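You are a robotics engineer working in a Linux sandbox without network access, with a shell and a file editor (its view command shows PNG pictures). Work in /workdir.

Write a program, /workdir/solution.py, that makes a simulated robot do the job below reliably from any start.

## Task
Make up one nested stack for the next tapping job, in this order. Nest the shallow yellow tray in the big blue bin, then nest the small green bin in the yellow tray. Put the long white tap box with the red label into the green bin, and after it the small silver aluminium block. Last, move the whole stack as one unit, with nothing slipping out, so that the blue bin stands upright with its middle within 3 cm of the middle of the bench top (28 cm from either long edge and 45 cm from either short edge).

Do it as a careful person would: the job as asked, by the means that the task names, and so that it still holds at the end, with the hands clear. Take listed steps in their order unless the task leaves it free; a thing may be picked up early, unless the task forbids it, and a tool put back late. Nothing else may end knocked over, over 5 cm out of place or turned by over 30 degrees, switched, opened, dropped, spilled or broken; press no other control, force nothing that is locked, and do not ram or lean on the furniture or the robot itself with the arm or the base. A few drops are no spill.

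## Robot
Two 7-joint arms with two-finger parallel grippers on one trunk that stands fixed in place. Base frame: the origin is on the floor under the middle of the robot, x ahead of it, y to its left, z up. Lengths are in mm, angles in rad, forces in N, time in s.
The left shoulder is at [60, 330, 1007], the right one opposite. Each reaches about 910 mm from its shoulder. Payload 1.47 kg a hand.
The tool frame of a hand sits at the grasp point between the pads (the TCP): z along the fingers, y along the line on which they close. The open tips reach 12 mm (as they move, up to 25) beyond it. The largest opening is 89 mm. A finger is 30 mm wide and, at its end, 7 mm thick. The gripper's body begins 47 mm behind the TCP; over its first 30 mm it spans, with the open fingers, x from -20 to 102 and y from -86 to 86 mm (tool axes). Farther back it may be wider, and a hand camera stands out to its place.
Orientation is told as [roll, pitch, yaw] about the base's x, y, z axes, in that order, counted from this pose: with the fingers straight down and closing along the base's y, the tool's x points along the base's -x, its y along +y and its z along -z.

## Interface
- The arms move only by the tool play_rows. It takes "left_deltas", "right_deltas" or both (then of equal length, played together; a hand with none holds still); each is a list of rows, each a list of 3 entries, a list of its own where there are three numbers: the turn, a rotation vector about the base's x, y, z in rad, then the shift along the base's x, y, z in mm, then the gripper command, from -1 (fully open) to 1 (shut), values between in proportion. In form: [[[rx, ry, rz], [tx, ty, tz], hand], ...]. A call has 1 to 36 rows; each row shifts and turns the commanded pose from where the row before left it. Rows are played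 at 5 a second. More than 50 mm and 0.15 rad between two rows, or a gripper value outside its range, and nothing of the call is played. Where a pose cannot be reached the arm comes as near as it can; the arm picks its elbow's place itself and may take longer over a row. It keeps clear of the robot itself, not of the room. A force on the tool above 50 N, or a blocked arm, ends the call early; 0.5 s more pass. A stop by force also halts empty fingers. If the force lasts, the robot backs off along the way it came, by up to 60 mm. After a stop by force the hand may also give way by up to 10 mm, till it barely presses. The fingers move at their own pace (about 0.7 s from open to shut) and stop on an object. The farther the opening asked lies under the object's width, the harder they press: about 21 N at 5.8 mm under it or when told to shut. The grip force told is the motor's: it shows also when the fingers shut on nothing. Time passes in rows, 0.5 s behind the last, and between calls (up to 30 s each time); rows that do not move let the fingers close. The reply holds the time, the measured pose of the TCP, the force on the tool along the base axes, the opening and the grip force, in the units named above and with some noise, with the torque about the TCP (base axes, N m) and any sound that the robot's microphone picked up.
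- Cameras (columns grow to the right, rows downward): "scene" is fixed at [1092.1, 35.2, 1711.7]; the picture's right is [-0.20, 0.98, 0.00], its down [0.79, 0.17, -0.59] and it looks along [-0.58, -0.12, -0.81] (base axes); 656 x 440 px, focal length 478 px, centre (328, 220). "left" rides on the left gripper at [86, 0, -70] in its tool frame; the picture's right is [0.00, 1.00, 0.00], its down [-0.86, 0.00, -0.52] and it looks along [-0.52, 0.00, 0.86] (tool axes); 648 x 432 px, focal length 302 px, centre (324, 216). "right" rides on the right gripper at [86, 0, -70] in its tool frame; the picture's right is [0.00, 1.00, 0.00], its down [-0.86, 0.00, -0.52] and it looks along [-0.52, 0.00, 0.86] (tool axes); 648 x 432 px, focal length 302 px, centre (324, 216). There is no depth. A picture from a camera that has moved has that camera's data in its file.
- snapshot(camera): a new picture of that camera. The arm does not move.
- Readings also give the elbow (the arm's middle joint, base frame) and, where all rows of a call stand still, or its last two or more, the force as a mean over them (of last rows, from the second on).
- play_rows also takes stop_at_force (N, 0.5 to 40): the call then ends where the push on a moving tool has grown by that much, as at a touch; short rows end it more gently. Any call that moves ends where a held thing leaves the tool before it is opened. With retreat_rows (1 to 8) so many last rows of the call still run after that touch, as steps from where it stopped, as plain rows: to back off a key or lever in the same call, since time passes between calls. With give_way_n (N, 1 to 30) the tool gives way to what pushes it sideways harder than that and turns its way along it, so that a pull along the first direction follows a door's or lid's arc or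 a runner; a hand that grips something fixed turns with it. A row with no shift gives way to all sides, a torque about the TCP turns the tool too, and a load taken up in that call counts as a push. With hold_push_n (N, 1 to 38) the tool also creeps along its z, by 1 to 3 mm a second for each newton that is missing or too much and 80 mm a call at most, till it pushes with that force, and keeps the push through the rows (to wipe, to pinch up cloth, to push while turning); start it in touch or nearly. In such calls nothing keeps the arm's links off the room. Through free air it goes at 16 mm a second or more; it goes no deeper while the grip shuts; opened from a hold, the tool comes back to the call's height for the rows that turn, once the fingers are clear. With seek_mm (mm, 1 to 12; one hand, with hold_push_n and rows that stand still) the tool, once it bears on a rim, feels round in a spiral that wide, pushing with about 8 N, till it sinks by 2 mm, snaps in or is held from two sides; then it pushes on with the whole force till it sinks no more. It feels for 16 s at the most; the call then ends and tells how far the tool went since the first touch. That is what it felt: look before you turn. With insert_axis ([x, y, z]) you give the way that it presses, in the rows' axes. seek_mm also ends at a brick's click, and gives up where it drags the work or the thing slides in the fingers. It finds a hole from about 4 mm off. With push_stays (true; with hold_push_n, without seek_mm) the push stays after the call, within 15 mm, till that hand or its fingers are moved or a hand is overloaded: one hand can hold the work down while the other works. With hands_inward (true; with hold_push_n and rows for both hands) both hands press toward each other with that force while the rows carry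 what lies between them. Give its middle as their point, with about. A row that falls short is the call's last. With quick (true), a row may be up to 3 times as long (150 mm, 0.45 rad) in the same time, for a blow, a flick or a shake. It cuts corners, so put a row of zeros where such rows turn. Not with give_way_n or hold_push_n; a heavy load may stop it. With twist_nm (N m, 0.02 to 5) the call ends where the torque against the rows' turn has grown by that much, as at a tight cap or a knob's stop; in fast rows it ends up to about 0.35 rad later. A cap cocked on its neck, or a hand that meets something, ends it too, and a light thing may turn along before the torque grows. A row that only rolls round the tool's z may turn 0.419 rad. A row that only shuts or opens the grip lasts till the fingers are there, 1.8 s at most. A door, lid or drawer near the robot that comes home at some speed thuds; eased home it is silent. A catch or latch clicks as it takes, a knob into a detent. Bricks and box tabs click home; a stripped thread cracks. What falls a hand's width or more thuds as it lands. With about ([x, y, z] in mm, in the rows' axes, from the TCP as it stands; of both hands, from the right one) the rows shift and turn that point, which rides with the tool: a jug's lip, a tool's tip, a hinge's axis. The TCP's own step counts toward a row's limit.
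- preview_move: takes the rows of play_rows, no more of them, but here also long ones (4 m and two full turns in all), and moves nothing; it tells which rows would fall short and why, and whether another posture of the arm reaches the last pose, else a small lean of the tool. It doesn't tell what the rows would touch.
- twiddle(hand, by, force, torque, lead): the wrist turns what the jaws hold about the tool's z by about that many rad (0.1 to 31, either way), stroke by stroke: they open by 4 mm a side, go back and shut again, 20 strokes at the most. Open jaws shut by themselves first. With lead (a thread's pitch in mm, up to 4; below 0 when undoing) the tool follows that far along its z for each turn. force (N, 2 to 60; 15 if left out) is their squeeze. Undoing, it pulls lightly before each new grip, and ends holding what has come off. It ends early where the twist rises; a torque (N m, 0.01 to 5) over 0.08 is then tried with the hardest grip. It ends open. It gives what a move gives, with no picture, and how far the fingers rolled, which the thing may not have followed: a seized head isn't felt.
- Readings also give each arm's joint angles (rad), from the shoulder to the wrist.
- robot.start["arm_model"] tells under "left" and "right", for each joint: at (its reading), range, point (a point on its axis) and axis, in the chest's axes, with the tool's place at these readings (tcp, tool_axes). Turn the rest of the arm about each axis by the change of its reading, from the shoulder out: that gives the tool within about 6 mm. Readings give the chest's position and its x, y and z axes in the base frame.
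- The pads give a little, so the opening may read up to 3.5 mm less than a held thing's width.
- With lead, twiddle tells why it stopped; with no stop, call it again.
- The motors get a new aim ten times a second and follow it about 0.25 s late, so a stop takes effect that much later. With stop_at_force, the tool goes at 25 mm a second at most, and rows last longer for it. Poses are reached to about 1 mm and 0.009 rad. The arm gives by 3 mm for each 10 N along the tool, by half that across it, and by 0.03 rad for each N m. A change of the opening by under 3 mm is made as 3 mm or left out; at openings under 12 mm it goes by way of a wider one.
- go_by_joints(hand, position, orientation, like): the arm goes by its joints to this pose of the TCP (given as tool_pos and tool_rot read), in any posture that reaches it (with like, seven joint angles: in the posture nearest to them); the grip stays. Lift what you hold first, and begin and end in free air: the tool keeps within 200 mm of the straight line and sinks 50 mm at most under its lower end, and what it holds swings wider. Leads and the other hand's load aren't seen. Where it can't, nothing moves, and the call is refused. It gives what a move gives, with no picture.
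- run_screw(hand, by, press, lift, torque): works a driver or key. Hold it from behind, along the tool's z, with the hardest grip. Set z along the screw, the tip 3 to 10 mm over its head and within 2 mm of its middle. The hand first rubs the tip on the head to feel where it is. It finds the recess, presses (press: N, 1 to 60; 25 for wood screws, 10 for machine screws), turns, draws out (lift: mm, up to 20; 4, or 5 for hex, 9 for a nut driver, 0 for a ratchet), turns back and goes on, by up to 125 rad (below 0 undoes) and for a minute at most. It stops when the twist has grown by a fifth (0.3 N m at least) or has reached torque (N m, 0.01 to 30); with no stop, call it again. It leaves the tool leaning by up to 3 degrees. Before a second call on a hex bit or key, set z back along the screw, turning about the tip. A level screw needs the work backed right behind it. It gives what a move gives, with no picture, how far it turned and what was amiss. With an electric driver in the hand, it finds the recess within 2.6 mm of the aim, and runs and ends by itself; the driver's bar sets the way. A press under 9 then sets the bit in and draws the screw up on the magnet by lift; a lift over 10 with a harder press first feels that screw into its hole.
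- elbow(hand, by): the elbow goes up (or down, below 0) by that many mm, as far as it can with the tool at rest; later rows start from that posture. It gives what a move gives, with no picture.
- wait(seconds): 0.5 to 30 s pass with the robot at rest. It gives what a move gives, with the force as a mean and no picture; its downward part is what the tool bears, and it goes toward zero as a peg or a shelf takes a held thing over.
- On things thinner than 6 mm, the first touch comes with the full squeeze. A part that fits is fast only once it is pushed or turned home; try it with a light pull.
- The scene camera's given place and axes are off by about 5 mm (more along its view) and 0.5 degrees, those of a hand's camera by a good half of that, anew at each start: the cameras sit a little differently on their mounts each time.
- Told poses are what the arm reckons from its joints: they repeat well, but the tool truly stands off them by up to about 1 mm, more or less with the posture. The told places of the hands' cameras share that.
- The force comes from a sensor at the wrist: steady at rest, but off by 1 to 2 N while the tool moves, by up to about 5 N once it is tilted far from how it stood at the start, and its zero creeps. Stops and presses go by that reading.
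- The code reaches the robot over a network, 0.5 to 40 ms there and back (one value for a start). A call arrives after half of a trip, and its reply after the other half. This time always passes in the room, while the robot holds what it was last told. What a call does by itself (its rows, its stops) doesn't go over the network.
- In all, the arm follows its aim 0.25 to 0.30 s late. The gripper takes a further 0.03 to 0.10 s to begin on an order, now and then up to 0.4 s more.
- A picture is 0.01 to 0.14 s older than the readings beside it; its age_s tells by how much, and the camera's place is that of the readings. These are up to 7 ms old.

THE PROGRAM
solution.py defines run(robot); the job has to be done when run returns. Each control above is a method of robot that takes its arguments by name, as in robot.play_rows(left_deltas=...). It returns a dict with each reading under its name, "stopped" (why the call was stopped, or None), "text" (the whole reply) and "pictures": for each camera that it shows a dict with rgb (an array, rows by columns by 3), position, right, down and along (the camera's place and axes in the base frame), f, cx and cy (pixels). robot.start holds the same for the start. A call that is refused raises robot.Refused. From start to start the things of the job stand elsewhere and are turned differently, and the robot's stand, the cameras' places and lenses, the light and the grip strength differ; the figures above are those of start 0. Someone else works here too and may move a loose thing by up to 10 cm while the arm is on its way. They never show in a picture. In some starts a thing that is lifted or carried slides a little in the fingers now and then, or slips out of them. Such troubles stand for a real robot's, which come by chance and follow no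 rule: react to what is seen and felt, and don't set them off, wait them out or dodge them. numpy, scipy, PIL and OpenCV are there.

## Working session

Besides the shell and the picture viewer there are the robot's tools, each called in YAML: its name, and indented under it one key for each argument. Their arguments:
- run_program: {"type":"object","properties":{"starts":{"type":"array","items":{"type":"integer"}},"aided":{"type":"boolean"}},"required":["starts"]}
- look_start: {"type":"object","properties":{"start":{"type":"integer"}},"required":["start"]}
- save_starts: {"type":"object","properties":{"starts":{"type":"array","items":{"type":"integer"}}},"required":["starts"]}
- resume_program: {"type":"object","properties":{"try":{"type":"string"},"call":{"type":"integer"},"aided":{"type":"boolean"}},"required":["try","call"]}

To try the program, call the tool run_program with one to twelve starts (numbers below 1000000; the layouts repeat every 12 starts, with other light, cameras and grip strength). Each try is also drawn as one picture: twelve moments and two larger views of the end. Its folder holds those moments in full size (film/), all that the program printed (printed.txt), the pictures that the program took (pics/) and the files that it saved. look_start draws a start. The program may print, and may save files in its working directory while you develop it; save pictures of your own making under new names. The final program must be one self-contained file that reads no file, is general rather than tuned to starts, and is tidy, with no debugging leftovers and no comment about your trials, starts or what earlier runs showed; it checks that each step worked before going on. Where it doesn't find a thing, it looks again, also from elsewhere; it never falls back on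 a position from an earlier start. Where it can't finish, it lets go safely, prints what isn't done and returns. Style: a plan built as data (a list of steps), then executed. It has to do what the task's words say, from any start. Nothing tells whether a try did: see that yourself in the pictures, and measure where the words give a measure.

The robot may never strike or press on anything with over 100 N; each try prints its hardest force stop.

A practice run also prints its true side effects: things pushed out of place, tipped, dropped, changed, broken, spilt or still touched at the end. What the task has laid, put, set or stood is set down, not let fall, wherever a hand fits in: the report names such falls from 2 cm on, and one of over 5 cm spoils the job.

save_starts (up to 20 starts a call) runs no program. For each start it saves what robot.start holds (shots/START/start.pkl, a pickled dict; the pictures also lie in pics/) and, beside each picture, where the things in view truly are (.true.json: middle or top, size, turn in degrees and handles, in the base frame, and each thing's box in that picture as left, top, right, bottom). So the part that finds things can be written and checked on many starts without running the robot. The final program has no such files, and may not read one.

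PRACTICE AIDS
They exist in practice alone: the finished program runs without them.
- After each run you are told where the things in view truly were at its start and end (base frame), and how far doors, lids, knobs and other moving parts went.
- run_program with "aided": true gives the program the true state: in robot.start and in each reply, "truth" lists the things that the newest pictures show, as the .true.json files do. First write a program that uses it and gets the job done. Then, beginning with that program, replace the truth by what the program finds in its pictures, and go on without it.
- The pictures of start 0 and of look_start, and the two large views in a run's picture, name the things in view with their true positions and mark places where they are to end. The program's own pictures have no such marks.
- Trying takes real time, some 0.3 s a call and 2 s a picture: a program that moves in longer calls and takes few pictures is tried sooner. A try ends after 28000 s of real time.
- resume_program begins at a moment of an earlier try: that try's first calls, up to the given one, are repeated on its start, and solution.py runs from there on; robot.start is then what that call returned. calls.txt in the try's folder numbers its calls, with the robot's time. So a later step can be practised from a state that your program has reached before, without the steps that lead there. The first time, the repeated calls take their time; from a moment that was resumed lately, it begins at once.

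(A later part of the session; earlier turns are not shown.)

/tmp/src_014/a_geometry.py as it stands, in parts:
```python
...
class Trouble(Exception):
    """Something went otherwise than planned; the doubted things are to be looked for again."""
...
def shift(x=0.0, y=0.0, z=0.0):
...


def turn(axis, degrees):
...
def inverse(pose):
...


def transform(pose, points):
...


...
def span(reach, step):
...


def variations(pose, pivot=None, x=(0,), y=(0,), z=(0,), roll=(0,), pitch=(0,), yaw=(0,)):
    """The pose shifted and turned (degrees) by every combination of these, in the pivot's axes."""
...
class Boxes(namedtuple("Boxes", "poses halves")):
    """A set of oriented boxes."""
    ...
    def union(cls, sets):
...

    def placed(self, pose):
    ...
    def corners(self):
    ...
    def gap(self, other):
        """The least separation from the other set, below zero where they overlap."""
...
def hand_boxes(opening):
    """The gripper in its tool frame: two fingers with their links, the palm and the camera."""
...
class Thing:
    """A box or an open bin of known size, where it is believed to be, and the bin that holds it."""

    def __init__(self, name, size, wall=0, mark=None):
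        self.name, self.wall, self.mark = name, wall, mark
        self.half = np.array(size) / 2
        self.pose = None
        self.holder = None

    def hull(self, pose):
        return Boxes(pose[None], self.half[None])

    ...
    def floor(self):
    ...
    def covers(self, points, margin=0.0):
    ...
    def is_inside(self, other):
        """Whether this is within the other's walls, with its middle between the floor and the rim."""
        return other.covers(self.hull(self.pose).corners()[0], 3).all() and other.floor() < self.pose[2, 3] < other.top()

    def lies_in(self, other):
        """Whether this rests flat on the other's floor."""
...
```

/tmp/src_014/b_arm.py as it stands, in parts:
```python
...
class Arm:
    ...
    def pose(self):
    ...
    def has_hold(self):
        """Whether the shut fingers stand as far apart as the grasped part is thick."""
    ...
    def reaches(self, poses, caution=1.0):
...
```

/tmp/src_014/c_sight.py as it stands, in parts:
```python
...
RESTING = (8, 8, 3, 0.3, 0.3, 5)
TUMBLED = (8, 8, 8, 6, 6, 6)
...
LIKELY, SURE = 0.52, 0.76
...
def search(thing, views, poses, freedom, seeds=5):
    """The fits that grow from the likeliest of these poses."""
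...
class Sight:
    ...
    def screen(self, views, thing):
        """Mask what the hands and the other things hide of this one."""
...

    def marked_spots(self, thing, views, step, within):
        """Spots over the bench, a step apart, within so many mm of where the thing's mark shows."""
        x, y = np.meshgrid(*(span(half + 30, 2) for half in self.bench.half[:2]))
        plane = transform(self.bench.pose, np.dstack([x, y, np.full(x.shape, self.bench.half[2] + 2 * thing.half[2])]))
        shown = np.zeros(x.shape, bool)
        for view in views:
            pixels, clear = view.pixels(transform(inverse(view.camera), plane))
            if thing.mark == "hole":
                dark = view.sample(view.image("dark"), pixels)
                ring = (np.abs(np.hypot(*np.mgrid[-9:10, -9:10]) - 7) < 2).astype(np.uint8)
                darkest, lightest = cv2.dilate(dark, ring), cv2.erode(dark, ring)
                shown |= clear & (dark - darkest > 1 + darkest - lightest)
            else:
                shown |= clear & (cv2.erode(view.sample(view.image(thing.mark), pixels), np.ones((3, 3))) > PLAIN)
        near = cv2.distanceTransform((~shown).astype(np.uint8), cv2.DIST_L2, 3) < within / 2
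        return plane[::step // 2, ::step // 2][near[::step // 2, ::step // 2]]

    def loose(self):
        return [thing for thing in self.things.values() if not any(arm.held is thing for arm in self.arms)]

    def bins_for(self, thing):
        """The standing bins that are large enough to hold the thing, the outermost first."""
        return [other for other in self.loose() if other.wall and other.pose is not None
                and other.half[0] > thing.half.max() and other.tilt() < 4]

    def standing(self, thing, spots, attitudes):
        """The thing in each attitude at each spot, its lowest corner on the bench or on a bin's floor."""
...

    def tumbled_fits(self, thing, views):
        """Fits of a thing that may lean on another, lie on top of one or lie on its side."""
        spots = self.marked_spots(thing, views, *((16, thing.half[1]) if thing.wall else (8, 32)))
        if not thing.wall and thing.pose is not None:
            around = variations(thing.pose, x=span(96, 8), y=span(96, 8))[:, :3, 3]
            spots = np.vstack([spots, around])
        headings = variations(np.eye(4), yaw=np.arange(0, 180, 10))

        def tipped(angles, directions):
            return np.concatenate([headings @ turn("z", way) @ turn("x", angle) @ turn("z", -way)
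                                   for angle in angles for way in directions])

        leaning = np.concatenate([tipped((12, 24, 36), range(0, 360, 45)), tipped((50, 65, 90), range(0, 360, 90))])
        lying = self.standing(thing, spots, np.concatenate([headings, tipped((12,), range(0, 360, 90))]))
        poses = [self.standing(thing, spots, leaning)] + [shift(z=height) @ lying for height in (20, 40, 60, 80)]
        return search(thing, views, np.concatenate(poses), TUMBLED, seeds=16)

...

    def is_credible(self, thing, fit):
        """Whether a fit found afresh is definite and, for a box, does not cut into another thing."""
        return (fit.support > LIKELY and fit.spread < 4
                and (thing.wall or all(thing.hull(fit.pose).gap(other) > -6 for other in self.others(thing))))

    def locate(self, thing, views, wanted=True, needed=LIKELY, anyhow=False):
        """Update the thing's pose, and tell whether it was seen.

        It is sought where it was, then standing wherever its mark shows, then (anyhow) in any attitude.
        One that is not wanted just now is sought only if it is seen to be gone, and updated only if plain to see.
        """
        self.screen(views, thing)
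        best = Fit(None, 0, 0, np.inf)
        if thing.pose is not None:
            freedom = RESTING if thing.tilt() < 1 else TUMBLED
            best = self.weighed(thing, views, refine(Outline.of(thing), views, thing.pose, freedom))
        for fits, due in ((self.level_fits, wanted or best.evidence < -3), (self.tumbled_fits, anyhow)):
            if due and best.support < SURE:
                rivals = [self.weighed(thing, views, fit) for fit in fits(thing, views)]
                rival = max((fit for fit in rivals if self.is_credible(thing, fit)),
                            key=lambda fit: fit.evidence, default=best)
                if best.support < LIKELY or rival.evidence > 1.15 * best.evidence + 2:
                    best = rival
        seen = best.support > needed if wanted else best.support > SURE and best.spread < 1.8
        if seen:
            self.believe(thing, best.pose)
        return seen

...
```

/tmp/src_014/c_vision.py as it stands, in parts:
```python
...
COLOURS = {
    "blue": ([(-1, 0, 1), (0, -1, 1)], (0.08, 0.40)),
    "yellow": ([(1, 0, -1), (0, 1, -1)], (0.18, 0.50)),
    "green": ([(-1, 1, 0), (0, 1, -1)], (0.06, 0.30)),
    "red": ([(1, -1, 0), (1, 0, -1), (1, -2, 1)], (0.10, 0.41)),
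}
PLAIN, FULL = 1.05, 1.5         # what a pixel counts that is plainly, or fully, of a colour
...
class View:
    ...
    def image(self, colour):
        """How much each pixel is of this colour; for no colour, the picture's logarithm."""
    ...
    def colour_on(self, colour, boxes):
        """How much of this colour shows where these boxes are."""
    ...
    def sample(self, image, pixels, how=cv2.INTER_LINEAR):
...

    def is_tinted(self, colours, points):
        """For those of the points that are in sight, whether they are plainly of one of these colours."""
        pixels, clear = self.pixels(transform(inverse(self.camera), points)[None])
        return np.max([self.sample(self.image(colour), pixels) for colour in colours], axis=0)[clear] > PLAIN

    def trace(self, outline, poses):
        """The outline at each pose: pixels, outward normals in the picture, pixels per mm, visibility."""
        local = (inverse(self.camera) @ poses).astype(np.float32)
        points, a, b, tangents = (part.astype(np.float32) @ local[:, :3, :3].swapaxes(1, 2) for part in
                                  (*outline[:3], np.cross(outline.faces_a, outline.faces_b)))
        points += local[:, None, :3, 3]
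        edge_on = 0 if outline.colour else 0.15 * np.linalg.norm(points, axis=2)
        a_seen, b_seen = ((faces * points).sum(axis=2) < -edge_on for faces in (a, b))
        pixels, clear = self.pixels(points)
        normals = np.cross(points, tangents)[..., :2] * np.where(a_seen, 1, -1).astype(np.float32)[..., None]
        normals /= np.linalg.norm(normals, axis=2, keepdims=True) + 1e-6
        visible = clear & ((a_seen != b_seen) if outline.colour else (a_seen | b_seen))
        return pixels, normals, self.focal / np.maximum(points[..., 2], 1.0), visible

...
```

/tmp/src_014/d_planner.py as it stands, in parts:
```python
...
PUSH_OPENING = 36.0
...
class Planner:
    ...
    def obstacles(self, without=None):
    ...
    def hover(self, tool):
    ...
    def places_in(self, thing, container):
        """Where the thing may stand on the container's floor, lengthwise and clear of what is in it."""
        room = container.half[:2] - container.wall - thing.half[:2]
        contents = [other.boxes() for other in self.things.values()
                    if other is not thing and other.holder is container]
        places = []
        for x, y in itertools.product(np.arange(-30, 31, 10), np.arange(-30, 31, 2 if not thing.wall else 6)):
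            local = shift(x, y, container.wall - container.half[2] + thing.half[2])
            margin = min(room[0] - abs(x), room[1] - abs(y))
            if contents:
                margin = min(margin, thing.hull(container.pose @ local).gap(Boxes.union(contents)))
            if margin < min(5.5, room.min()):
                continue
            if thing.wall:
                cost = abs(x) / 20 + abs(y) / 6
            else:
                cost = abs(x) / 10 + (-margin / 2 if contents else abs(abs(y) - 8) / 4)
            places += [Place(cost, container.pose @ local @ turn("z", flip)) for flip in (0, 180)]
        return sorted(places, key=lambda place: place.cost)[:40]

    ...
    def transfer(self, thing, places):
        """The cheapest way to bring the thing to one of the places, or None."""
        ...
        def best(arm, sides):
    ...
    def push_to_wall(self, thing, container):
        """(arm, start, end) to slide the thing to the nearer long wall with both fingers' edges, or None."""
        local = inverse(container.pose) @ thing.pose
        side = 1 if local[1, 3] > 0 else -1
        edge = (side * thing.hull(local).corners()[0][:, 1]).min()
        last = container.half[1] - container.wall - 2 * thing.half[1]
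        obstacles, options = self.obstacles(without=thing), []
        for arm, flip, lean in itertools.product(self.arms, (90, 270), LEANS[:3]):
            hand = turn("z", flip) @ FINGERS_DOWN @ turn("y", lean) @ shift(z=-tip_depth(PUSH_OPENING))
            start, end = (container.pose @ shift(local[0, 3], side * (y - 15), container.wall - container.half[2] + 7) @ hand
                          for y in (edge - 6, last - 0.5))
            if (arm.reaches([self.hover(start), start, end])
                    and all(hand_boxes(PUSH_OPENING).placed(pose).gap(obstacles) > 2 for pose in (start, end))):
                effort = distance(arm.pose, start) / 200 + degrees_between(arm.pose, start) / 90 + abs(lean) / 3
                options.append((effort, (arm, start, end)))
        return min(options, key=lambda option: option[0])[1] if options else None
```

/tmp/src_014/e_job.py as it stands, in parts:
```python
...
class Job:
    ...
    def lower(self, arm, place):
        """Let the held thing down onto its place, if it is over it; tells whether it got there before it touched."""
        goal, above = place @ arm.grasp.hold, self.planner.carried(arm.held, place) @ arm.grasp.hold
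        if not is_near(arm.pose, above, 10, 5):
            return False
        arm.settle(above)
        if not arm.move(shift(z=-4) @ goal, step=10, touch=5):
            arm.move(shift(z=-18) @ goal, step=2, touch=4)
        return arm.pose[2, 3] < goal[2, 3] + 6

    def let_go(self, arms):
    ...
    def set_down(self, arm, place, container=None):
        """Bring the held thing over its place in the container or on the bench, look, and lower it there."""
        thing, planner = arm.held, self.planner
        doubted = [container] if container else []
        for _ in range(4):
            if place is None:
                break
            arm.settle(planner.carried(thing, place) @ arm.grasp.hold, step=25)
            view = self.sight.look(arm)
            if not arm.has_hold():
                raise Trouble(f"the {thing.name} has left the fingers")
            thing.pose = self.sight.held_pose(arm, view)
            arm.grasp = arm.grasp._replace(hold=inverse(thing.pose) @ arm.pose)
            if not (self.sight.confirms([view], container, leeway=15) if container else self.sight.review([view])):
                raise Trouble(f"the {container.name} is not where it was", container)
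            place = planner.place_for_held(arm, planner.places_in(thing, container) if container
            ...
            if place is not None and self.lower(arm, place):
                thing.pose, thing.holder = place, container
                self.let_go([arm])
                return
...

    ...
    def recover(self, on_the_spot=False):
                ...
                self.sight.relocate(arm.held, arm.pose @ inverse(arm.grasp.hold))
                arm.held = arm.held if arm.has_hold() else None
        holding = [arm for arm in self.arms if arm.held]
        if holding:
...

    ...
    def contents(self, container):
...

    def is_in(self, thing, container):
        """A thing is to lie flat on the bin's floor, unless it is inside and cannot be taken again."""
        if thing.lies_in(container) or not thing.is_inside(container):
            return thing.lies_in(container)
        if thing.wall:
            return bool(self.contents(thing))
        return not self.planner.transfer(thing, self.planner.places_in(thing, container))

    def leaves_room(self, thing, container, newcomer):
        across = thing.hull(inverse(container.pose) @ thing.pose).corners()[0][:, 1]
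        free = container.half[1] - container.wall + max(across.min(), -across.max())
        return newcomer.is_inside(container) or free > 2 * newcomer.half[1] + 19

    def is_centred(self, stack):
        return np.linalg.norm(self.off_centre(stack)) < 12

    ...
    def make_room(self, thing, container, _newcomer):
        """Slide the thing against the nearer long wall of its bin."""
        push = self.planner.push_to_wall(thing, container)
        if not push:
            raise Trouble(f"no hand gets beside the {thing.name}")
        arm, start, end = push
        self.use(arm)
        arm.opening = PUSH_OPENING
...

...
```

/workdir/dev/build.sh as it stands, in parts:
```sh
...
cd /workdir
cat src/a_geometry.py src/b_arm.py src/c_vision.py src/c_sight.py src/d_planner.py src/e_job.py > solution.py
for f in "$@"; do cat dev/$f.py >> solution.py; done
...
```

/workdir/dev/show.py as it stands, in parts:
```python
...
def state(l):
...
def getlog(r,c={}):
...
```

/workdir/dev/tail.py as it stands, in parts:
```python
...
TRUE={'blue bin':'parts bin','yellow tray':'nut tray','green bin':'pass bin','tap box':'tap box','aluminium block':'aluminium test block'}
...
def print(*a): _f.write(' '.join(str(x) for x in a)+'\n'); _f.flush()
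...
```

```bash
cd /workdir; python - <<'E'
import re
p='src/c_sight.py'; s=open(p).read()
old=s[s.index("    def marked_spots("):s.index("    def loose(")]
new='''    def marked_spots(self, thing, views, step, within):
        """Spots over the bench, a step apart, within so many mm of where the thing's mark shows."""
        x, y = np.meshgrid(*(span(half, 2) for half in self.bench.half[:2]))
        plane = transform(self.bench.pose, np.dstack([x, y, np.full(x.shape, self.bench.half[2] + 2 * thing.half[2])]))
        shown = np.zeros(x.shape, bool)
        for view in views:
            pixels, clear = view.pixels(transform(inverse(view.camera), plane))
            if thing.mark == "hole":
                dark = view.sample(view.image("dark"), pixels)
                ring = (np.abs(np.hypot(*np.mgrid[-9:10, -9:10]) - 7) < 2).astype(np.uint8)
                darkest, lightest = cv2.dilate(dark, ring), cv2.erode(dark, ring)
                shown |= clear & (dark - darkest > 1 + darkest - lightest)
            else:
                shown |= clear & (cv2.erode(view.sample(view.image(thing.mark), pixels), np.ones((3, 3))) > PLAIN)
        near = cv2.distanceTransform((~shown).astype(np.uint8), cv2.DIST_L2, 3) < within / 2
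        return plane[::step // 2, ::step // 2][near[::step // 2, ::step // 2]]

    def likely_spots(self, thing, views, step):
        """Where a box may have fallen: by its mark, near its last place, or into a bin."""
        spots = variations(self.bench.pose, self.bench.pose, *(span(half, step) for half in self.bench.half[:2]))[:, :3, 3]
        likely = np.zeros(len(spots), bool) if thing.pose is None else thing.covers(spots, 90)
        for other in self.bins_for(thing):
            likely |= other.covers(spots)
        return np.vstack([spots[likely], self.marked_spots(thing, views, step, 32)])

'''
s=s.replace(old,new)
old=s[s.index("    def tumbled_fits("):s.index("    def is_credible(")]
new='''    def toppled_fits(self, thing, views):
        """Fits of a box that lies flat on any of its faces."""
        if thing.wall:
            return []
        headings = variations(np.eye(4), yaw=np.arange(0, 180, 10))
        attitudes = np.concatenate([headings, headings @ turn("x", 90), headings @ turn("y", 90)])
        poses = self.standing(thing, self.likely_spots(thing, views, 6), attitudes)
        return search(thing, views, self.possible(thing, views, poses), RESTING, seeds=12)

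    def tumbled_fits(self, thing, views):
        """Fits of a thing that may lean on another or lie on top of one."""
        spots = self.marked_spots(thing, views, 16, thing.half[1]) if thing.wall else self.likely_spots(thing, views, 8)
        headings = variations(np.eye(4), yaw=np.arange(0, 180, 10))

        def tipped(angles, directions):
            return np.concatenate([headings @ turn("z", way) @ turn("x", angle) @ turn("z", -way)
                                   for angle in angles for way in directions])

        leaning = np.concatenate([tipped((12, 24, 36), range(0, 360, 45)), tipped((50, 65, 90), range(0, 360, 90))])
        lying = self.standing(thing, spots, np.concatenate([headings, tipped((12,), range(0, 360, 90))]))
        poses = [self.standing(thing, spots, leaning)] + [shift(z=height) @ lying for height in (20, 40, 60, 80)]
        return search(thing, views, self.possible(thing, views, np.concatenate(poses)), TUMBLED, seeds=16)

    def tint(self, views, points):
        """For each point, the number of pictures in which it is in sight, and in which it has a bin's colour."""
        colours = [other.mark for other in self.things.values() if other.wall]
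        return np.sum([view.tint(colours, points) for view in views], axis=0)

    def possible(self, thing, views, poses):
        """Those of a box's poses at which its middle is in sight, and not of a bin's colour."""
        if thing.wall or not len(poses):
            return poses
        middles, which = np.unique(poses[:, :3, 3].round(), axis=0, return_inverse=True)
        in_sight, tinted = self.tint(views, middles)[:, which.ravel()]
        return poses[(in_sight > 0) & (tinted == 0)]

    def weighed(self, thing, views, fit):
        """The fit counts less as far as the thing's colour shows on the bench beside it, or a bin's on its top."""
        shares = []
        if thing.mark in COLOURS:
            hull = Boxes(fit.pose[None], thing.half[None] + 12)
            top = Boxes((shift(z=self.bench.half[2]) @ self.bench.pose)[None], self.bench.half[None] - 20)
            within, total = (30 + sum(view.colour_on(thing.mark, boxes) for view in views)
                             for boxes in (hull, Boxes.union([hull, top])))
            shares.append(within / total)
        if not thing.wall:
            face = np.array(list(itertools.product(span(0.9, 0.15), span(0.8, 0.4), (1,)))) * thing.half
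            in_sight, tinted = self.tint(views, transform(fit.pose, face)).sum(axis=1)
            shares.append(1 - tinted / (in_sight + 1))
        return fit._replace(agreeing=fit.agreeing * min(1.0, 1.1 * min(shares)))

'''
s=s.replace(old,new)
s=s.replace('''        for fits, due in ((self.level_fits, wanted or best.evidence < -3), (self.tumbled_fits, anyhow)):
''','''        for fits, due in ((self.level_fits, wanted or best.evidence < -3),
                          (self.toppled_fits, anyhow), (self.tumbled_fits, anyhow)):
''')
open(p,'w').write(s)
p='src/c_vision.py'; s=open(p).read()
old=s[s.index("    def is_tinted("):s.index("    def trace(")]
new='''    def tint(self, colours, points):
        """For each point: whether it is in sight, and whether it is plainly of one of these colours there."""
        rows = np.resize(transform(inverse(self.camera), points), (len(points) // 100 + 1, 100, 3))
        pixels, clear = self.pixels(rows)
        tinted = np.max([self.sample(self.image(colour), pixels) for colour in colours], axis=0) > PLAIN
        return np.reshape([clear, clear & tinted], (2, -1))[:, :len(points)]

'''
s=s.replace(old,new); open(p,'w').write(s)
E
cat > dev/t21.py <<'E'
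from show import *
import time
cases=[('013_start0',[20,21],'tap box'),('013_start0',[20],'tap box'),('013_start1',[31,32],'aluminium block'),('013_start1',[31],'aluminium block'),('013_start4',[29,30],'tap box'),('013_start4',[29],'tap box'),
('013_start1',[35,36,37,38],'aluminium block'),('013_start4',[33,34,35,36],'tap box'),('013_start1',[44,45,46,47],'aluminium block'),('013_start1',[57,58,59,60,61,62],'aluminium block')]
ims=[]
for r,idx,n in cases:
    L=getlog(r); v,T,S=state(L[idx[-1]]); views=[state(L[i])[0] for i in idx]; t=T[n]
    S.screen(views,t); tr=L[idx[-1]]['truth'][TRUE[n]]
    print(r,idx,n,'true',tr['centre'],tr['tilt'],'pose',t.pose is not None)
    for f in (S.toppled_fits,S.tumbled_fits):
        t0=time.time(); fits=sorted([S.weighed(t,views,x) for x in f(t,views)],key=lambda x:-x.evidence)
        print('  ',f.__name__,'%.1fs'%(time.time()-t0),[(x.pose[:3,3].round().tolist(),round(float(x.support),2),round(float(x.evidence)),bool(S.is_credible(t,x))) for x in fits[:3]])
E
cd dev; python t21.py
```

```text
013_start0 [20, 21] tap box true [367.0, 134.0, 829.0] 90 pose True
   toppled_fits 1.3s [([368.0, 134.0, 830.0], 0.71, 32, True), ([370.0, 136.0, 830.0], 0.45, 9, False), ([370.0, 131.0, 830.0], 0.33, -1, False)]
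   tumbled_fits 11.5s [([370.0, 132.0, 835.0], 0.32, -1, False), ([423.0, 172.0, 824.0], 0.32, -2, False), ([423.0, 175.0, 823.0], 0.29, -7, False)]
013_start0 [20] tap box true [367.0, 134.0, 829.0] 90 pose True
   toppled_fits 0.7s [([371.0, 133.0, 830.0], 0.29, -2, False), ([376.0, 266.0, 830.0], 0.28, -2, False), ([367.0, 132.0, 830.0], 0.29, -2, False)]
   tumbled_fits 6.3s [([413.0, 94.0, 882.0], 0.52, 16, True), ([376.0, 263.0, 844.0], 0.32, -1, False), ([434.0, 172.0, 833.0], 0.27, -3, False)]
013_start1 [31, 32] aluminium block true [491.0, 150.0, 810.0] 90 pose True
   toppled_fits 1.6s [([489.0, 151.0, 811.0], 0.84, 66, True), ([473.0, 138.0, 798.0], 0.53, 25, False), ([483.0, 127.0, 820.0], 0.36, 2, False)]
   tumbled_fits 12.7s [([490.0, 152.0, 812.0], 0.81, 58, True), ([478.0, 151.0, 815.0], 0.51, 25, False), ([478.0, 147.0, 827.0], 0.44, 16, False)]
013_start1 [31] aluminium block true [491.0, 150.0, 810.0] 90 pose True
   toppled_fits 0.9s [([489.0, 151.0, 810.0], 0.79, 31, True), ([463.0, 161.0, 820.0], 0.4, 4, False), ([473.0, 109.0, 820.0], 0.27, -5, False)]
   tumbled_fits 8.1s [([476.0, 153.0, 815.0], 0.53, 14, False), ([471.0, 132.0, 829.0], 0.32, -1, False), ([475.0, 137.0, 832.0], 0.24, -8, False)]
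013_start4 [29, 30] tap box true [403.0, 176.0, 800.0] 90 pose True
   toppled_fits 0.9s [([405.0, 176.0, 801.0], 0.94, 67, True), ([409.0, 175.0, 798.0], 0.5, 19, False), ([439.0, 270.0, 833.0], 0.22, -13, False)]
   tumbled_fits 5.3s [([405.0, 177.0, 803.0], 0.93, 66, True), ([395.0, 283.0, 868.0], 0.34, 1, False), ([387.0, 273.0, 820.0], 0.31, -2, False)]
013_start4 [29] tap box true [403.0, 176.0, 800.0] 90 pose True
   toppled_fits 0.7s [([386.0, 133.0, 836.0], 0.24, -6, False), ([384.0, 133.0, 836.0], 0.19, -9, False), ([385.0, 133.0, 836.0], 0.16, -11, False)]
   tumbled_fits 3.7s [([516.0, 210.0, 871.0], 0.68, 25, True), ([357.0, 182.0, 886.0], 0.23, -7, False), ([355.0, 208.0, 879.0], 0.19, -10, False)]
013_start1 [35, 36, 37, 38] aluminium block true [491.0, 150.0, 810.0] 90 pose False
   toppled_fits 1.6s [([490.0, 153.0, 810.0], 0.81, 64, True), ([488.0, 142.0, 820.0], 0.43, 11, False), ([484.0, 158.0, 820.0], 0.37, 4, False)]
   tumbled_fits 12.1s [([489.0, 151.0, 816.0], 0.56, 33, True), ([461.0, 104.0, 842.0], 0.44, 12, False), ([448.0, 89.0, 819.0], 0.35, 2, False)]
013_start4 [33, 34, 35, 36] tap box true [403.0, 176.0, 800.0] 90 pose False
   toppled_fits 1.6s [([403.0, 177.0, 801.0], 0.84, 47, True), ([402.0, 179.0, 797.0], 0.62, 27, True), ([421.0, 107.0, 833.0], 0.17, -14, False)]
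   tumbled_fits 9.1s [([399.0, 141.0, 818.0], 0.36, 4, False), ([402.0, 149.0, 835.0], 0.29, -9, False), ([475.0, 149.0, 866.0], 0.28, -10, False)]
013_start1 [44, 45, 46, 47] aluminium block true [491.0, 150.0, 810.0] 90 pose False
   toppled_fits 1.8s [([490.0, 153.0, 810.0], 0.84, 69, True), ([488.0, 142.0, 820.0], 0.4, 8, False), ([483.0, 158.0, 821.0], 0.35, 1, False)]
   tumbled_fits 10.9s [([490.0, 153.0, 811.0], 0.7, 50, True), ([460.0, 108.0, 841.0], 0.45, 16, False), ([458.0, 78.0, 819.0], 0.36, 4, False)]
013_start1 [57, 58, 59, 60, 61, 62] aluminium block true [491.0, 150.0, 810.0] 90 pose False
   toppled_fits 2.7s [([445.0, 83.0, 821.0], 0.2, -32, False), ([456.0, 80.0, 821.0], 0.2, -34, False), ([446.0, 77.0, 818.0], 0.18, -36, False)]
   tumbled_fits 16.6s [([449.0, 95.0, 818.0], 0.37, 8, False), ([451.0, 92.0, 827.0], 0.28, -21, False), ([450.0, 92.0, 826.0], 0.27, -24, False)]
```

```bash
cd /workdir; python - <<'E'
def sub(p,a,b):
    s=open(p).read(); assert s.count(a)==1,(p,a,s.count(a)); open(p,'w').write(s.replace(a,b))
sub('src/a_geometry.py','''    """A box or an open bin of known size, where it is believed to be, and the bin that holds it."""
''','''    """A box or an open bin of known size: where it is believed to be, in which bin, and whether it fell there."""
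''')
sub('src/a_geometry.py','''        self.holder = None

''','''        self.holder = None
        self.fell = False

''')
sub('src/a_geometry.py','''        return other.covers(self.hull(self.pose).corners()[0], 3).all() and other.floor() < self.pose[2, 3] < other.top()
''','''        corners = self.hull(self.pose).corners()[0]
        return other.covers(corners, 3).all() and other.floor() < self.pose[2, 3] < other.top()
''')
sub('src/c_sight.py','''        """Whether a fit found afresh is definite and, for a box, does not cut into another thing."""
        return (fit.support > LIKELY and fit.spread < 4
''','''        """Whether a fit found afresh is definite, over the bench and, for a box, does not cut into another thing."""
        return (fit.support > LIKELY and fit.spread < 4 and self.bench.covers(fit.pose[:3, 3], -8)
''')
sub('src/d_planner.py','''        for x, y in itertools.product(np.arange(-30, 31, 10), np.arange(-30, 31, 2 if not thing.wall else 6)):
            local = shift(x, y, container.wall - container.half[2] + thing.half[2])
            margin = min(room[0] - abs(x), room[1] - abs(y))
            if contents:
                margin = min(margin, thing.hull(container.pose @ local).gap(Boxes.union(contents)))
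            if margin < min(5.5, room.min()):
                continue
            if thing.wall:
                cost = abs(x) / 20 + abs(y) / 6
            else:
''','''        for x, y in itertools.product(span(50, 10), span(36, 6 if thing.wall else 2)):
            local = shift(x, y, container.wall - container.half[2] + thing.half[2])
            to_walls = room - (abs(x), abs(y))
            margin = min([*to_walls] + [thing.hull(container.pose @ local).gap(other) for other in contents])
            if margin < min(5.5, room.min()):
                continue
            if thing.wall:
                cost = abs(x) / 20 + abs(y) / 6
            elif thing.half[2] > container.half[2]:     # a box on end is least in the way in a corner
                cost = to_walls.sum() / 10
            else:
''')
sub('src/d_planner.py','''            if (arm.reaches([self.hover(start), start, end])
                    and all(hand_boxes(PUSH_OPENING).placed(pose).gap(obstacles) > 2 for pose in (start, end))):
''','''            if (arm.reaches([self.hover(start), start, end]) and boxes.placed(start).gap(thing.boxes()) > 2
                    and all(boxes.placed(pose).gap(obstacles) > 2 for pose in (start, end))):
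''')
sub('src/d_planner.py','''        obstacles, options = self.obstacles(without=thing), []
''','''        boxes, obstacles, options = hand_boxes(PUSH_OPENING), self.obstacles(without=thing), []
''')
sub('src/e_job.py','''        return arm.pose[2, 3] < goal[2, 3] + 6
''','''        return arm.pose[2, 3] < goal[2, 3] + 14
''')
sub('src/e_job.py','''                thing.pose, thing.holder = place, container
''','''                thing.pose, thing.holder, thing.fell = place, container, False
''')
sub('src/e_job.py','''                arm.held = arm.held if arm.has_hold() else None
''','''                if not arm.has_hold():
                    arm.held.fell = True
                    arm.held = None
''')
s=open('src/e_job.py').read()
old=s[s.index("    def is_in(self"):s.index("    def is_centred")]
new='''    def is_in(self, thing, container):
        """A thing is to be set flat on the bin's floor, unless it is inside and cannot be taken again."""
        flat = thing.lies_in(container)
        if not thing.is_inside(container) or (flat and not thing.fell) or self.contents(thing):
            return thing.is_inside(container)
        return (flat or not thing.wall) and not self.planner.transfer(thing, self.planner.places_in(thing, container))

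    def leaves_room(self, thing, container, newcomer):
        """Whether the newcomer and the fingers fit in beside the thing, or no push can make more room."""
        across = thing.hull(inverse(container.pose) @ thing.pose).corners()[0][:, 1]
        free = container.half[1] - container.wall + max(across.min(), -across.max())
        return (newcomer.is_inside(container) or free > 2 * newcomer.half[1] + 19
                or not self.planner.push_to_wall(thing, container))

'''
s=s.replace(old,new)
s=s.replace('''        push = self.planner.push_to_wall(thing, container)
        if not push:
            raise Trouble(f"no hand gets beside the {thing.name}")
        arm, start, end = push
''','''        arm, start, end = self.planner.push_to_wall(thing, container)
''')
open('src/e_job.py','w').write(s)
E
dev/build.sh tail drop
```

```text
(no output)
```

run_program:
  starts: [0,1,4,5]
  aided: true

```text
start 0: the program ran to its end; ended at 346 s after 268 calls; force stops 0; side effects: none; picture: runs/015_start0/film.png
truly, at the start (base frame, mm): nut tray middle [673.0, -171.0, 796.0], turned 73.0 degrees; parts bin middle [444.0, 248.0, 816.0], turned 90.0 degrees; pass bin middle [400.0, -140.0, 806.0], turned 90.0 degrees; yellow nut tray top [673.0, -171.0, 780.0], turned 73.0 degrees; tap box middle [262.0, -84.0, 787.0], turned 133.0 degrees; aluminium test block middle [676.0, -4.0, 788.0], turned 132.0 degrees; first spare bench top top [490.0, -110.0, 776.0], turned 90.0 degrees; tape measure middle [280.0, -490.0, 809.0], turned 0.0 degrees
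truly, at the end (base frame, mm): nut tray middle [490.0, -98.0, 799.0], turned 90.0 degrees; parts bin middle [490.0, -109.0, 816.0], turned 90.0 degrees; pass bin middle [490.0, -97.0, 812.0], turned 90.0 degrees; yellow nut tray top [490.0, -98.0, 783.0], turned 90.0 degrees; tap box middle [528.0, -97.0, 796.0], turned -90.0 degrees; aluminium test block middle [476.0, -98.0, 797.0], turned 90.0 degrees; first spare bench top top [490.0, -110.0, 776.0], turned 90.0 degrees; tape measure middle [280.0, -490.0, 809.0], turned 0.0 degrees
truly, parts that move: first spare bench left drawer slides from 0 (shut) to 380 (open) mm: 0 at the start, 0 to 0 on the way, 0 at the end; first spare bench right drawer slides from 0 (shut) to 380 (open) mm: 0 at the start, 0 to 0 on the way, 0 at the end; first spare bench right door latch turns from 0 (shut) to 90 (open) degrees: 0 at the start, 0 to 0 on the way, 0 at the end; first spare bench left door latch turns from 0 (shut) to 90 (open) degrees: 0 at the start, 0 to 0 on the way, 0 at the end

start 1: the program ran to its end; ended at 324 s after 256 calls; force stops 0; side effects: none; picture: runs/015_start1/film.png
truly, at the start (base frame, mm): nut tray middle [658.0, -247.0, 796.0], turned 70.0 degrees; parts bin middle [490.0, 138.0, 816.0], turned 90.0 degrees; pass bin middle [456.0, -141.0, 806.0], turned 0.0 degrees; yellow nut tray top [658.0, -247.0, 780.0], turned 70.0 degrees; tap box middle [343.0, 33.0, 787.0], turned -118.0 degrees; aluminium test block middle [690.0, 193.0, 788.0], turned 176.0 degrees; first spare bench top top [540.0, -160.0, 776.0], turned 90.0 degrees; tape measure middle [330.0, -540.0, 809.0], turned 0.0 degrees
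truly, at the end (base frame, mm): nut tray middle [542.0, -149.0, 799.0], turned 90.0 degrees; parts bin middle [542.0, -159.0, 816.0], turned 90.0 degrees; pass bin middle [540.0, -148.0, 812.0], turned 88.0 degrees; yellow nut tray top [542.0, -149.0, 783.0], turned 90.0 degrees; tap box middle [578.0, -146.0, 796.0], turned -92.0 degrees; aluminium test block middle [525.0, -148.0, 797.0], turned 88.0 degrees; first spare bench top top [540.0, -160.0, 776.0], turned 90.0 degrees; tape measure middle [330.0, -540.0, 809.0], turned 0.0 degrees
truly, parts that move: first spare bench left drawer slides from 0 (shut) to 380 (open) mm: 0 at the start, 0 to 0 on the way, 0 at the end; first spare bench right drawer slides from 0 (shut) to 380 (open) mm: 0 at the start, 0 to 0 on the way, 0 at the end

start 4: the program ran to its end; ended at 271 s after 189 calls; force stops 0; side effects: taps8 was dropped, not set down; tap box was let fall 7 cm into its place; picture: runs/015_start4/film.png
truly, at the start (base frame, mm): nut tray middle [720.0, -230.0, 796.0], turned -113.0 degrees; parts bin middle [408.0, 202.0, 816.0], turned 90.0 degrees; pass bin middle [469.0, -191.0, 806.0], turned -85.0 degrees; yellow nut tray top [720.0, -230.0, 780.0], turned -113.0 degrees; tap box middle [470.0, -21.0, 787.0], turned -7.0 degrees; aluminium test block middle [674.0, 9.0, 788.0], turned 49.0 degrees; first spare bench top top [590.0, -160.0, 776.0], turned 90.0 degrees; tape measure middle [380.0, -540.0, 809.0], turned 0.0 degrees
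truly, at the end (base frame, mm): nut tray middle [409.0, 212.0, 799.0], turned -90.0 degrees; parts bin middle [408.0, 202.0, 816.0], turned 90.0 degrees; pass bin middle [410.0, 212.0, 812.0], turned -90.0 degrees; yellow nut tray top [409.0, 212.0, 783.0], turned -90.0 degrees; tap box middle [393.0, 31.0, 787.0], turned -3.0 degrees; aluminium test block middle [674.0, 9.0, 788.0], turned 49.0 degrees; first spare bench top top [590.0, -160.0, 776.0], turned 90.0 degrees; tape measure middle [380.0, -540.0, 809.0], turned 0.0 degrees

start 5: the program ran to its end; ended at 346 s after 265 calls; force stops 0; side effects: taps8 was dropped, not set down; tap box was let fall 8 cm into its place; picture: runs/015_start5/film.png
truly, at the start (base frame, mm): nut tray middle [650.0, -160.0, 796.0], turned 90.0 degrees; parts bin middle [610.0, 246.0, 816.0], turned 90.0 degrees; pass bin middle [407.0, -125.0, 806.0], turned -27.0 degrees; yellow nut tray top [650.0, -160.0, 780.0], turned 90.0 degrees; tap box middle [448.0, 274.0, 787.0], turned 37.0 degrees; aluminium test block middle [785.0, 37.0, 788.0], turned -169.0 degrees; first spare bench top top [540.0, -110.0, 776.0], turned 90.0 degrees; tape measure middle [330.0, -490.0, 809.0], turned 0.0 degrees
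truly, at the end (base frame, mm): nut tray middle [543.0, -107.0, 799.0], turned 90.0 degrees; parts bin middle [541.0, -107.0, 816.0], turned 90.0 degrees; pass bin middle [545.0, -108.0, 812.0], turned 90.0 degrees; yellow nut tray top [543.0, -107.0, 783.0], turned 90.0 degrees; tap box middle [583.0, -105.0, 796.0], turned 90.0 degrees; aluminium test block middle [513.0, -138.0, 820.0], turned 60.0 degrees; first spare bench top top [540.0, -110.0, 776.0], turned 90.0 degrees; tape measure middle [330.0, -490.0, 809.0], turned 0.0 degrees
truly, parts that move: first spare bench right drawer slides from 0 (shut) to 380 (open) mm: 0 at the start, 0 to 0 on the way, 0 at the end; first spare bench left drawer slides from 0 (shut) to 380 (open) mm: 0 at the start, 0 to 0 on the way, 0 at the end; first spare bench right door latch turns from 0 (shut) to 90 (open) degrees: 0 at the start, 0 to 0 on the way, 0 at the end
```

```bash
cd /workdir; for d in runs/015_*; do echo == $d; cut -c1-150 $d/dev.txt | grep -v 'ERR' | head -70; done
```

```text
== runs/015_start0
carry yellow tray right cost 1.6 lean 0 to blue bin [10.  0.] t 21.8 pic 4
   moved yellow tray [ 674. -172.  796.] -> [ 625. -227.  796.] 1 tilt 0 pic 5
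While trying to nest the yellow tray in the blue bin: the yellow tray is not where it was
  above [ 625. -227.  796.] () pic 6
   moved yellow tray [ 625. -227.  796.] -> [ 611. -224.  797.] 0 tilt 0 pic 6
carry yellow tray right cost 1.6 lean 0 to blue bin [10.  0.] t 42.3 pic 7
DROP yellow tray 0.2 width 0.0 [580.0, -133.0, 796.0] tilt 0
While trying to nest the yellow tray in the blue bin: it left the tool
  above [ 579. -126.  896.] () pic 10
   moved yellow tray [ 579. -126.  896.] -> [ 577. -132.  798.] 1 tilt 0 pic 10
carry yellow tray right cost 1.6 lean 0 to blue bin [10.  0.] t 65.3 pic 11
carry green bin right cost 1.2 lean 0 to yellow tray [0. 0.] t 94.2 pic 16
DROP green bin 0.55 width 0.0 [432.0, 18.0, 806.0] tilt 0
While trying to nest the green bin in the yellow tray: it left the tool
  above [423.  72. 905.] () pic 19
   moved green bin [423.  72. 905.] -> [429.  20. 808.] 0 tilt 0 pic 19
carry green bin right cost 1.2 lean 0 to yellow tray [0. 0.] t 119.0 pic 20
carry tap box left cost 0.0 lean 0 to green bin [ 0. -6.] t 145.9 pic 25
DROP tap box 0.2 width 0.0 [295.0, -3.0, 787.0] tilt 0
While trying to put the tap box into the green bin: it left the tool
  above [300. -16. 886.] () pic 28
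   moved tap box [300. -16. 886.] -> [296.  -3. 789.] 9 tilt 0 pic 28
carry tap box left cost 0.0 lean 0 to green bin [ 0. -6.] t 178.4 pic 29
carry aluminium block right cost 1.0 lean 10 to green bin [ 0. 16.] t 224.7 pic 36
DROP aluminium block 1.0 width 0.0 [440.0, 252.0, 797.0] tilt 0
While trying to put the block into the green bin: it left the tool
  above [429. 261. 889.] () pic 39
   moved aluminium block [429. 261. 889.] -> [438. 253. 798.] 2 tilt 0 pic 39
carry aluminium block left cost 0.0 lean 0 to green bin [ 0. 16.] t 259.8 pic 40
  above [ 489. -109.  817.] () pic 51
The stack is made up and stands in the middle of the bench.
cpu 19 pics 52
== runs/015_start1
carry yellow tray right cost 1.6 lean 0 to blue bin [10.  0.] t 21.6 pic 4
DROP yellow tray 0.4 width 0.0 [632.0, -97.0, 796.0] tilt 0
While trying to nest the yellow tray in the blue bin: it left the tool
  above [590. -81. 894.] () pic 7
   moved yellow tray [590. -81. 894.] -> [633. -96. 797.] 4 tilt 0 pic 7
carry yellow tray right cost 1.6 lean 0 to blue bin [10.  0.] t 56.2 pic 8
carry green bin left cost 1.2 lean 0 to yellow tray [0. 0.] t 84.7 pic 13
DROP green bin 0.2 width 0.0 [479.0, -102.0, 806.0] tilt 0
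While trying to nest the green bin in the yellow tray: it left the tool
  above [474. -70. 905.] () pic 16
   moved green bin [474. -70. 905.] -> [ 479. -101.  806.] 21 tilt 0 pic 16
carry green bin left cost 1.2 lean 0 to yellow tray [0. 0.] t 116.0 pic 17
carry tap box left cost 2.3 lean 10 to green bin [ 0. -4.] t 144.8 pic 22
DROP tap box 0.85 width 0.0 [470.0, 136.0, 796.0] tilt 0
While trying to put the tap box into the green bin: it left the tool
  above [476. 136. 886.] () pic 25
   moved tap box [476. 136. 885.] -> [471. 136. 796.] 17 tilt 0 pic 25
carry tap box left cost 5.3 lean 16 to green bin [ 0. -4.] t 171.1 pic 26
   hold tap box [-6.3  0.3  7.2] 1 pic 28
carry aluminium block left cost 0.0 lean 0 to green bin [ 0. 16.] t 212.2 pic 33
DROP aluminium block 0.7 width 0.0 [465.0, 144.0, 797.0] tilt 180
While trying to put the block into the green bin: it left the tool
  above [540. 164. 887.] () pic 36
   moved aluminium block [540. 164. 887.] -> [464. 146. 798.] 35 tilt 0 pic 36
carry aluminium block left cost 0.0 lean 0 to green bin [ 0. 16.] t 244.9 pic 37
  above [ 542. -158.  816.] () pic 48
The stack is made up and stands in the middle of the bench.
cpu 18 pics 49
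== runs/015_start4
carry yellow tray right cost 1.6 lean 0 to blue bin [10.  0.] t 21.1 pic 4
DROP yellow tray 0.0 width 0.0 [717.0, -234.0, 796.0] tilt 0
While trying to nest the yellow tray in the blue bin: it left the tool
  above [ 720. -232.  894.] () pic 7
   moved yellow tray [ 720. -232.  894.] -> [ 718. -235.  797.] 0 tilt 0 pic 7
carry yellow tray right cost 1.6 lean 0 to blue bin [10.  0.] t 53.4 pic 8
carry green bin left cost 1.2 lean 0 to yellow tray [0. 0.] t 85.0 pic 13
DROP green bin 0.0 width 0.0 [468.0, -180.0, 806.0] tilt 0
While trying to nest the green bin in the yellow tray: it left the tool
  above [ 467. -191.  905.] () pic 16
   moved green bin [ 467. -191.  905.] -> [ 468. -180.  806.] 0 tilt 0 pic 16
carry green bin left cost 1.2 lean 0 to yellow tray [0. 0.] t 114.5 pic 17
carry tap box left cost 0.0 lean 0 to green bin [ 0. -6.] t 142.6 pic 22
   moved tap box [471. -22. 788.] -> [389. -33. 788.] 0 tilt 0 pic 23
While trying to put the tap box into the green bin: the tap box is not where it was
  above [389. -33. 788.] () pic 24
carry tap box left cost 0.0 lean 0 to green bin [-0. -6.] t 152.8 pic 25
DROP tap box 0.2 width 0.0 [392.0, 13.0, 787.0] tilt 0
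While trying to put the tap box into the green bin: it left the tool
  above [395.  15. 887.] () pic 28
   moved tap box [395.  15. 886.] -> [392.  14. 788.] 15 tilt 0 pic 28
carry tap box left cost 5.5 lean 22 to green bin [ 0. -6.] t 174.5 pic 29
While trying to put the tap box into the green bin: the fingers did not shut on the tap box
  above [394.  12. 788.] () pic 31
   moved tap box [394.  12. 788.] -> [393.  22. 788.] 0 tilt 0 pic 31
carry tap box left cost 5.5 lean 22 to green bin [ 0. -6.] t 191.0 pic 32
While trying to put the tap box into the green bin: the fingers did not shut on the tap box
  above [394.  20. 788.] () pic 34
   moved tap box [394.  20. 788.] -> [394.  31. 788.] 0 tilt 0 pic 34
While trying to put the tap box into the green bin: no grasp brings the tap box into the green bin
  above [412. 211. 813.] () pic 35
  above [394.  31. 787.] () pic 36
While trying to put the tap box into the green bin: no grasp brings the tap box into the green bin
  above [411. 211. 813.] () pic 37
  above [394.  31. 787.] () pic 38
While trying to put the tap box into the green bin: no grasp brings the tap box into the green bin
  above [411. 211. 813.] () pic 39
  above [394.  31. 787.] () pic 40
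Not done: put the tap box into the green bin; put the block into the green bin; move the stack to the middle of the bench; look the stack over
cpu 57 pics 41
== runs/015_start5
carry yellow tray left cost 2.6 lean 10 to blue bin [-10.  -0.] t 20.7 pic 4
DROP yellow tray 0.7 width 0.0 [615.0, 181.0, 840.0] tilt 26
While trying to nest the yellow tray in the blue bin: it left the tool
  above [622. 119. 897.] () pic 7
   MISS yellow tray {'needed': 0.76} pic 7
  above [622. 119. 897.] ((-70, 100),) pic 8
   moved yellow tray [622. 119. 897.] -> [615. 180. 840.] 26 tilt 27 pic 8
carry yellow tray left cost 1.6 lean 27 to blue bin [-10.  -0.] t 58.7 pic 9
carry green bin left cost 1.2 lean 0 to yellow tray [0. 0.] t 101.3 pic 14
DROP green bin 0.0 width 0.0 [393.0, -117.0, 806.0] tilt 0
While trying to nest the green bin in the yellow tray: it left the tool
  above [ 406. -126.  904.] () pic 17
   moved green bin [ 406. -126.  904.] -> [ 393. -117.  806.] 1 tilt 0 pic 17
carry green bin left cost 1.2 lean 0 to yellow tray [0. 0.] t 124.1 pic 18
carry tap box left cost 0.0 lean 0 to green bin [-0.  6.] t 151.9 pic 23
   moved tap box [448. 273. 787.] -> [442. 221. 787.] 1 tilt 0 pic 24
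While trying to put the tap box into the green bin: the tap box is not where it was
  above [442. 221. 787.] () pic 25
carry tap box left cost 0.0 lean 0 to green bin [0. 6.] t 164.2 pic 26
DROP tap box 0.7 width 0.0 [639.0, 248.0, 796.0] tilt 0
While trying to put the tap box into the green bin: it left the tool
  above [576. 239. 885.] () pic 29
   moved tap box [576. 239. 885.] -> [640. 248. 796.] 10 tilt 0 pic 29
carry aluminium block left cost 3.0 lean 30 to None [434.  -9.] t 203.9 pic 32
carry aluminium block left cost 0.0 lean 0 to green bin [  0. -16.] t 239.1 pic 37
DROP aluminium block 0.4 width 0.0 [470.0, 53.0, 811.0] tilt 90
While trying to put the block into the green bin: it left the tool
  above [498.  88. 887.] () pic 40
   MISS aluminium block {'needed': 0.76} pic 40
  above [498.  88. 887.] ((-70, 100),) pic 41
   moved aluminium block [498.  88. 887.] -> [470.  53. 811.] 12 tilt 0 pic 41
carry aluminium block left cost 0.0 lean 0 to green bin [ 30. -34.] t 268.3 pic 42
  above [ 542. -108.  818.] () pic 53
The stack is made up and stands in the middle of the bench.
cpu 36 pics 54
```

```bash
cd /workdir; cat dev/plantest.py; ls shots; nproc; grep -h 'moved' runs/01[0124]*/dev.txt | grep -v 'tilt [1-9]' | awk '{print}' | head -50; grep -h '^carry' runs/0*/dev.txt 2>/dev/null| awk '{ $NF=""; print}' | grep -E 'lean (1[2-9]|2[1-9]|3[1-9])' | cut -c1-80 | sort | uniq -c | head -30
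```

```text
import sys,json,pickle,time; sys.path.insert(0,'/workdir')
from solution import *
TRUE={'blue bin':'parts bin','yellow tray':'nut tray','green bin':'pass bin','tap box':'tap box','aluminium block':'aluminium test block'}
class R: pass
for i in range(12):
    r=R(); r.start=pickle.load(open(f'/workdir/shots/{i}/start.pkl','rb'))
    T={t['name']:t for t in json.load(open(f'/workdir/shots/{i}/pics/000_scene.true.json'))['things']}
    j=Job(r); t0=time.time()
    if i==0: a=j.arms[0]; print(a.span,a.hand_length,a.wrist_offset,a.posture(a.pose),j.arms[1].posture(j.arms[1].pose))
    for n,th in j.things.items(): th.pose=pose_of(T[TRUE[n]]['centre'])@turn('z',T[TRUE[n]]['yaw'])
    j.bench.pose=pose_of(np.array(T['first spare bench top']['top'])-(0,0,20))@turn('z',90)
    out=[]
    for st in PLAN:
        th=j.things[st['thing']]
        if st['do']=='put':
            c=j.things[st['into']]; pl=j.planner.places_in(th,c); tr=j.planner.transfer(th,pl)
            if not tr:
                tr=j.planner.by_way_of_bench(th,pl)
                if not tr: out.append('FAIL'); break
                out.append('(via %s %.1f %s)'%(tr.arm.side[0],tr.grasp.cost,tr.place[:2,3].round())); th.pose=tr.place; tr=j.planner.transfer(th,pl)
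            A=th.pose@tr.grasp.approach
            out.append('%s c%.1f l%.0f %s'%(tr.arm.side[0],tr.grasp.cost,np.degrees(np.arccos(min(1,-A[2,2]))),(inverse(c.pose)@tr.place)[:2,3].round().astype(int))); th.pose=tr.place; th.holder=c
        elif st['do']=='make_room':
            c=j.things[st['into']]; l=inverse(c.pose)@th.pose; l[1,3]=np.sign(l[1,3])*36; th.pose=c.pose@l
        else:
            g=j.planner.stack_grasps(th,pose_of((j.bench.pose-th.pose)[:3,3]*(1,1,0))@th.pose); out.append(str(g and [round(float(x.cost),1) for x in g.values()]))
    print(i,' | '.join(out),'%.1fs'%(time.time()-t0))
0
1
10
11
12
13
14
15
16
17
18
19
2
3
4
5
6
7
8
9
2
   moved tap box [295. -21. 787.] -> [284. -19. 788.] 0 tilt 0 pic 12
While trying to put the tap box into the green bin: the tap box has moved
   moved yellow tray [ 742. -247.  797.] -> [ 714. -188.  797.] 0 tilt 0 pic 5
While trying to nest the yellow tray in the blue bin: the yellow tray has moved
   moved yellow tray [ 720. -231.  795.] -> [ 754. -180.  795.] 0 tilt 0 pic 5
While trying to nest the yellow tray in the blue bin: the yellow tray has moved
   moved yellow tray [583. 130. 800.] -> [576. 130. 800.] 0 tilt 0 pic 8
   moved tap box [ 439. -155.  789.] -> [ 438. -208.  788.] 0 tilt 0 pic 21
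   moved yellow tray [ 600. -208.  799.] -> [ 657. -214.  799.] 1 tilt 0 pic 5
While trying to nest the yellow tray in the blue bin: the yellow tray has moved
   moved blue bin [564. 214. 817.] -> [622. 263. 817.] 90 tilt 0 pic 23
   moved green bin [609. 267. 813.] -> [568. 226. 812.] 90 tilt 0 pic 23
While trying to move the stack to the middle of the bench: the blue bin has moved
   moved yellow tray [608. 264. 799.] -> [565. 228. 799.] 90 tilt 0 pic 24
   moved blue bin [622. 263. 816.] -> [564. 214. 816.] 90 tilt 0 pic 24
   moved blue bin [564. 214. 816.] -> [572. 213. 816.] 0 tilt 0 pic 26
   moved blue bin [572. 213. 816.] -> [562. 213. 815.] 0 tilt 0 pic 28
   moved blue bin [ 490. -108.  816.] -> [550. -58. 816.] 89 tilt 0 pic 30
   moved green bin [568. 227. 812.] -> [494. -96. 809.] 0 tilt 0 pic 30
   moved yellow tray [565. 228. 799.] -> [ 495. -107.  799.] 0 tilt 0 pic 35
   moved yellow tray [ 495. -107.  799.] -> [493. -93. 798.] 0 tilt 0 pic 36
   moved yellow tray [ 722. -232.  797.] -> [ 676. -241.  797.] 0 tilt 0 pic 5
   moved yellow tray [ 676. -241.  797.] -> [ 661. -235.  798.] 0 tilt 0 pic 6
   moved green bin [ 337. -112.  807.] -> [ 370. -177.  807.] 0 tilt 0 pic 10
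   moved aluminium block [747. 212. 789.] -> [693. 207. 789.] 2 tilt 0 pic 22
   moved tap box [335. 187. 787.] -> [370. 256. 787.] 12 tilt 0 pic 15
   moved yellow tray [ 601. -161.  798.] -> [ 622. -208.  798.] 1 tilt 0 pic 5
   moved yellow tray [418. 305. 799.] -> [411. 307. 800.] 1 tilt 0 pic 8
      1 carry aluminium block right cost 0.0 lean 16 to green bin [ 0. -16.] t 487.2 pic
      1 carry aluminium block right cost 0.0 lean 32 to green bin [ 0. -16.] t 567.0 pic
      1 carry tap box left cost 4.0 lean 16 to green bin [ 0. -4.] t 97.3 pic 
      1 carry tap box left cost 4.0 lean 16 to green bin [ 0. -4.] t 97.9 pic 
      1 carry tap box left cost 4.0 lean 16 to green bin [ 0. -4.] t 99.6 pic 
      1 carry tap box left cost 5.3 lean 12 to green bin [ 0. -4.] t 143.8 pic 
      1 carry tap box left cost 5.3 lean 16 to green bin [ 0. -4.] t 171.1 pic 
      1 carry tap box left cost 5.5 lean 22 to green bin [ 0. -6.] t 174.5 pic 
      1 carry tap box left cost 5.5 lean 22 to green bin [ 0. -6.] t 191.0 pic 
      1 carry yellow tray left cost 1.6 lean 27 to blue bin [-10. -0.] t 58.7 pic 
```

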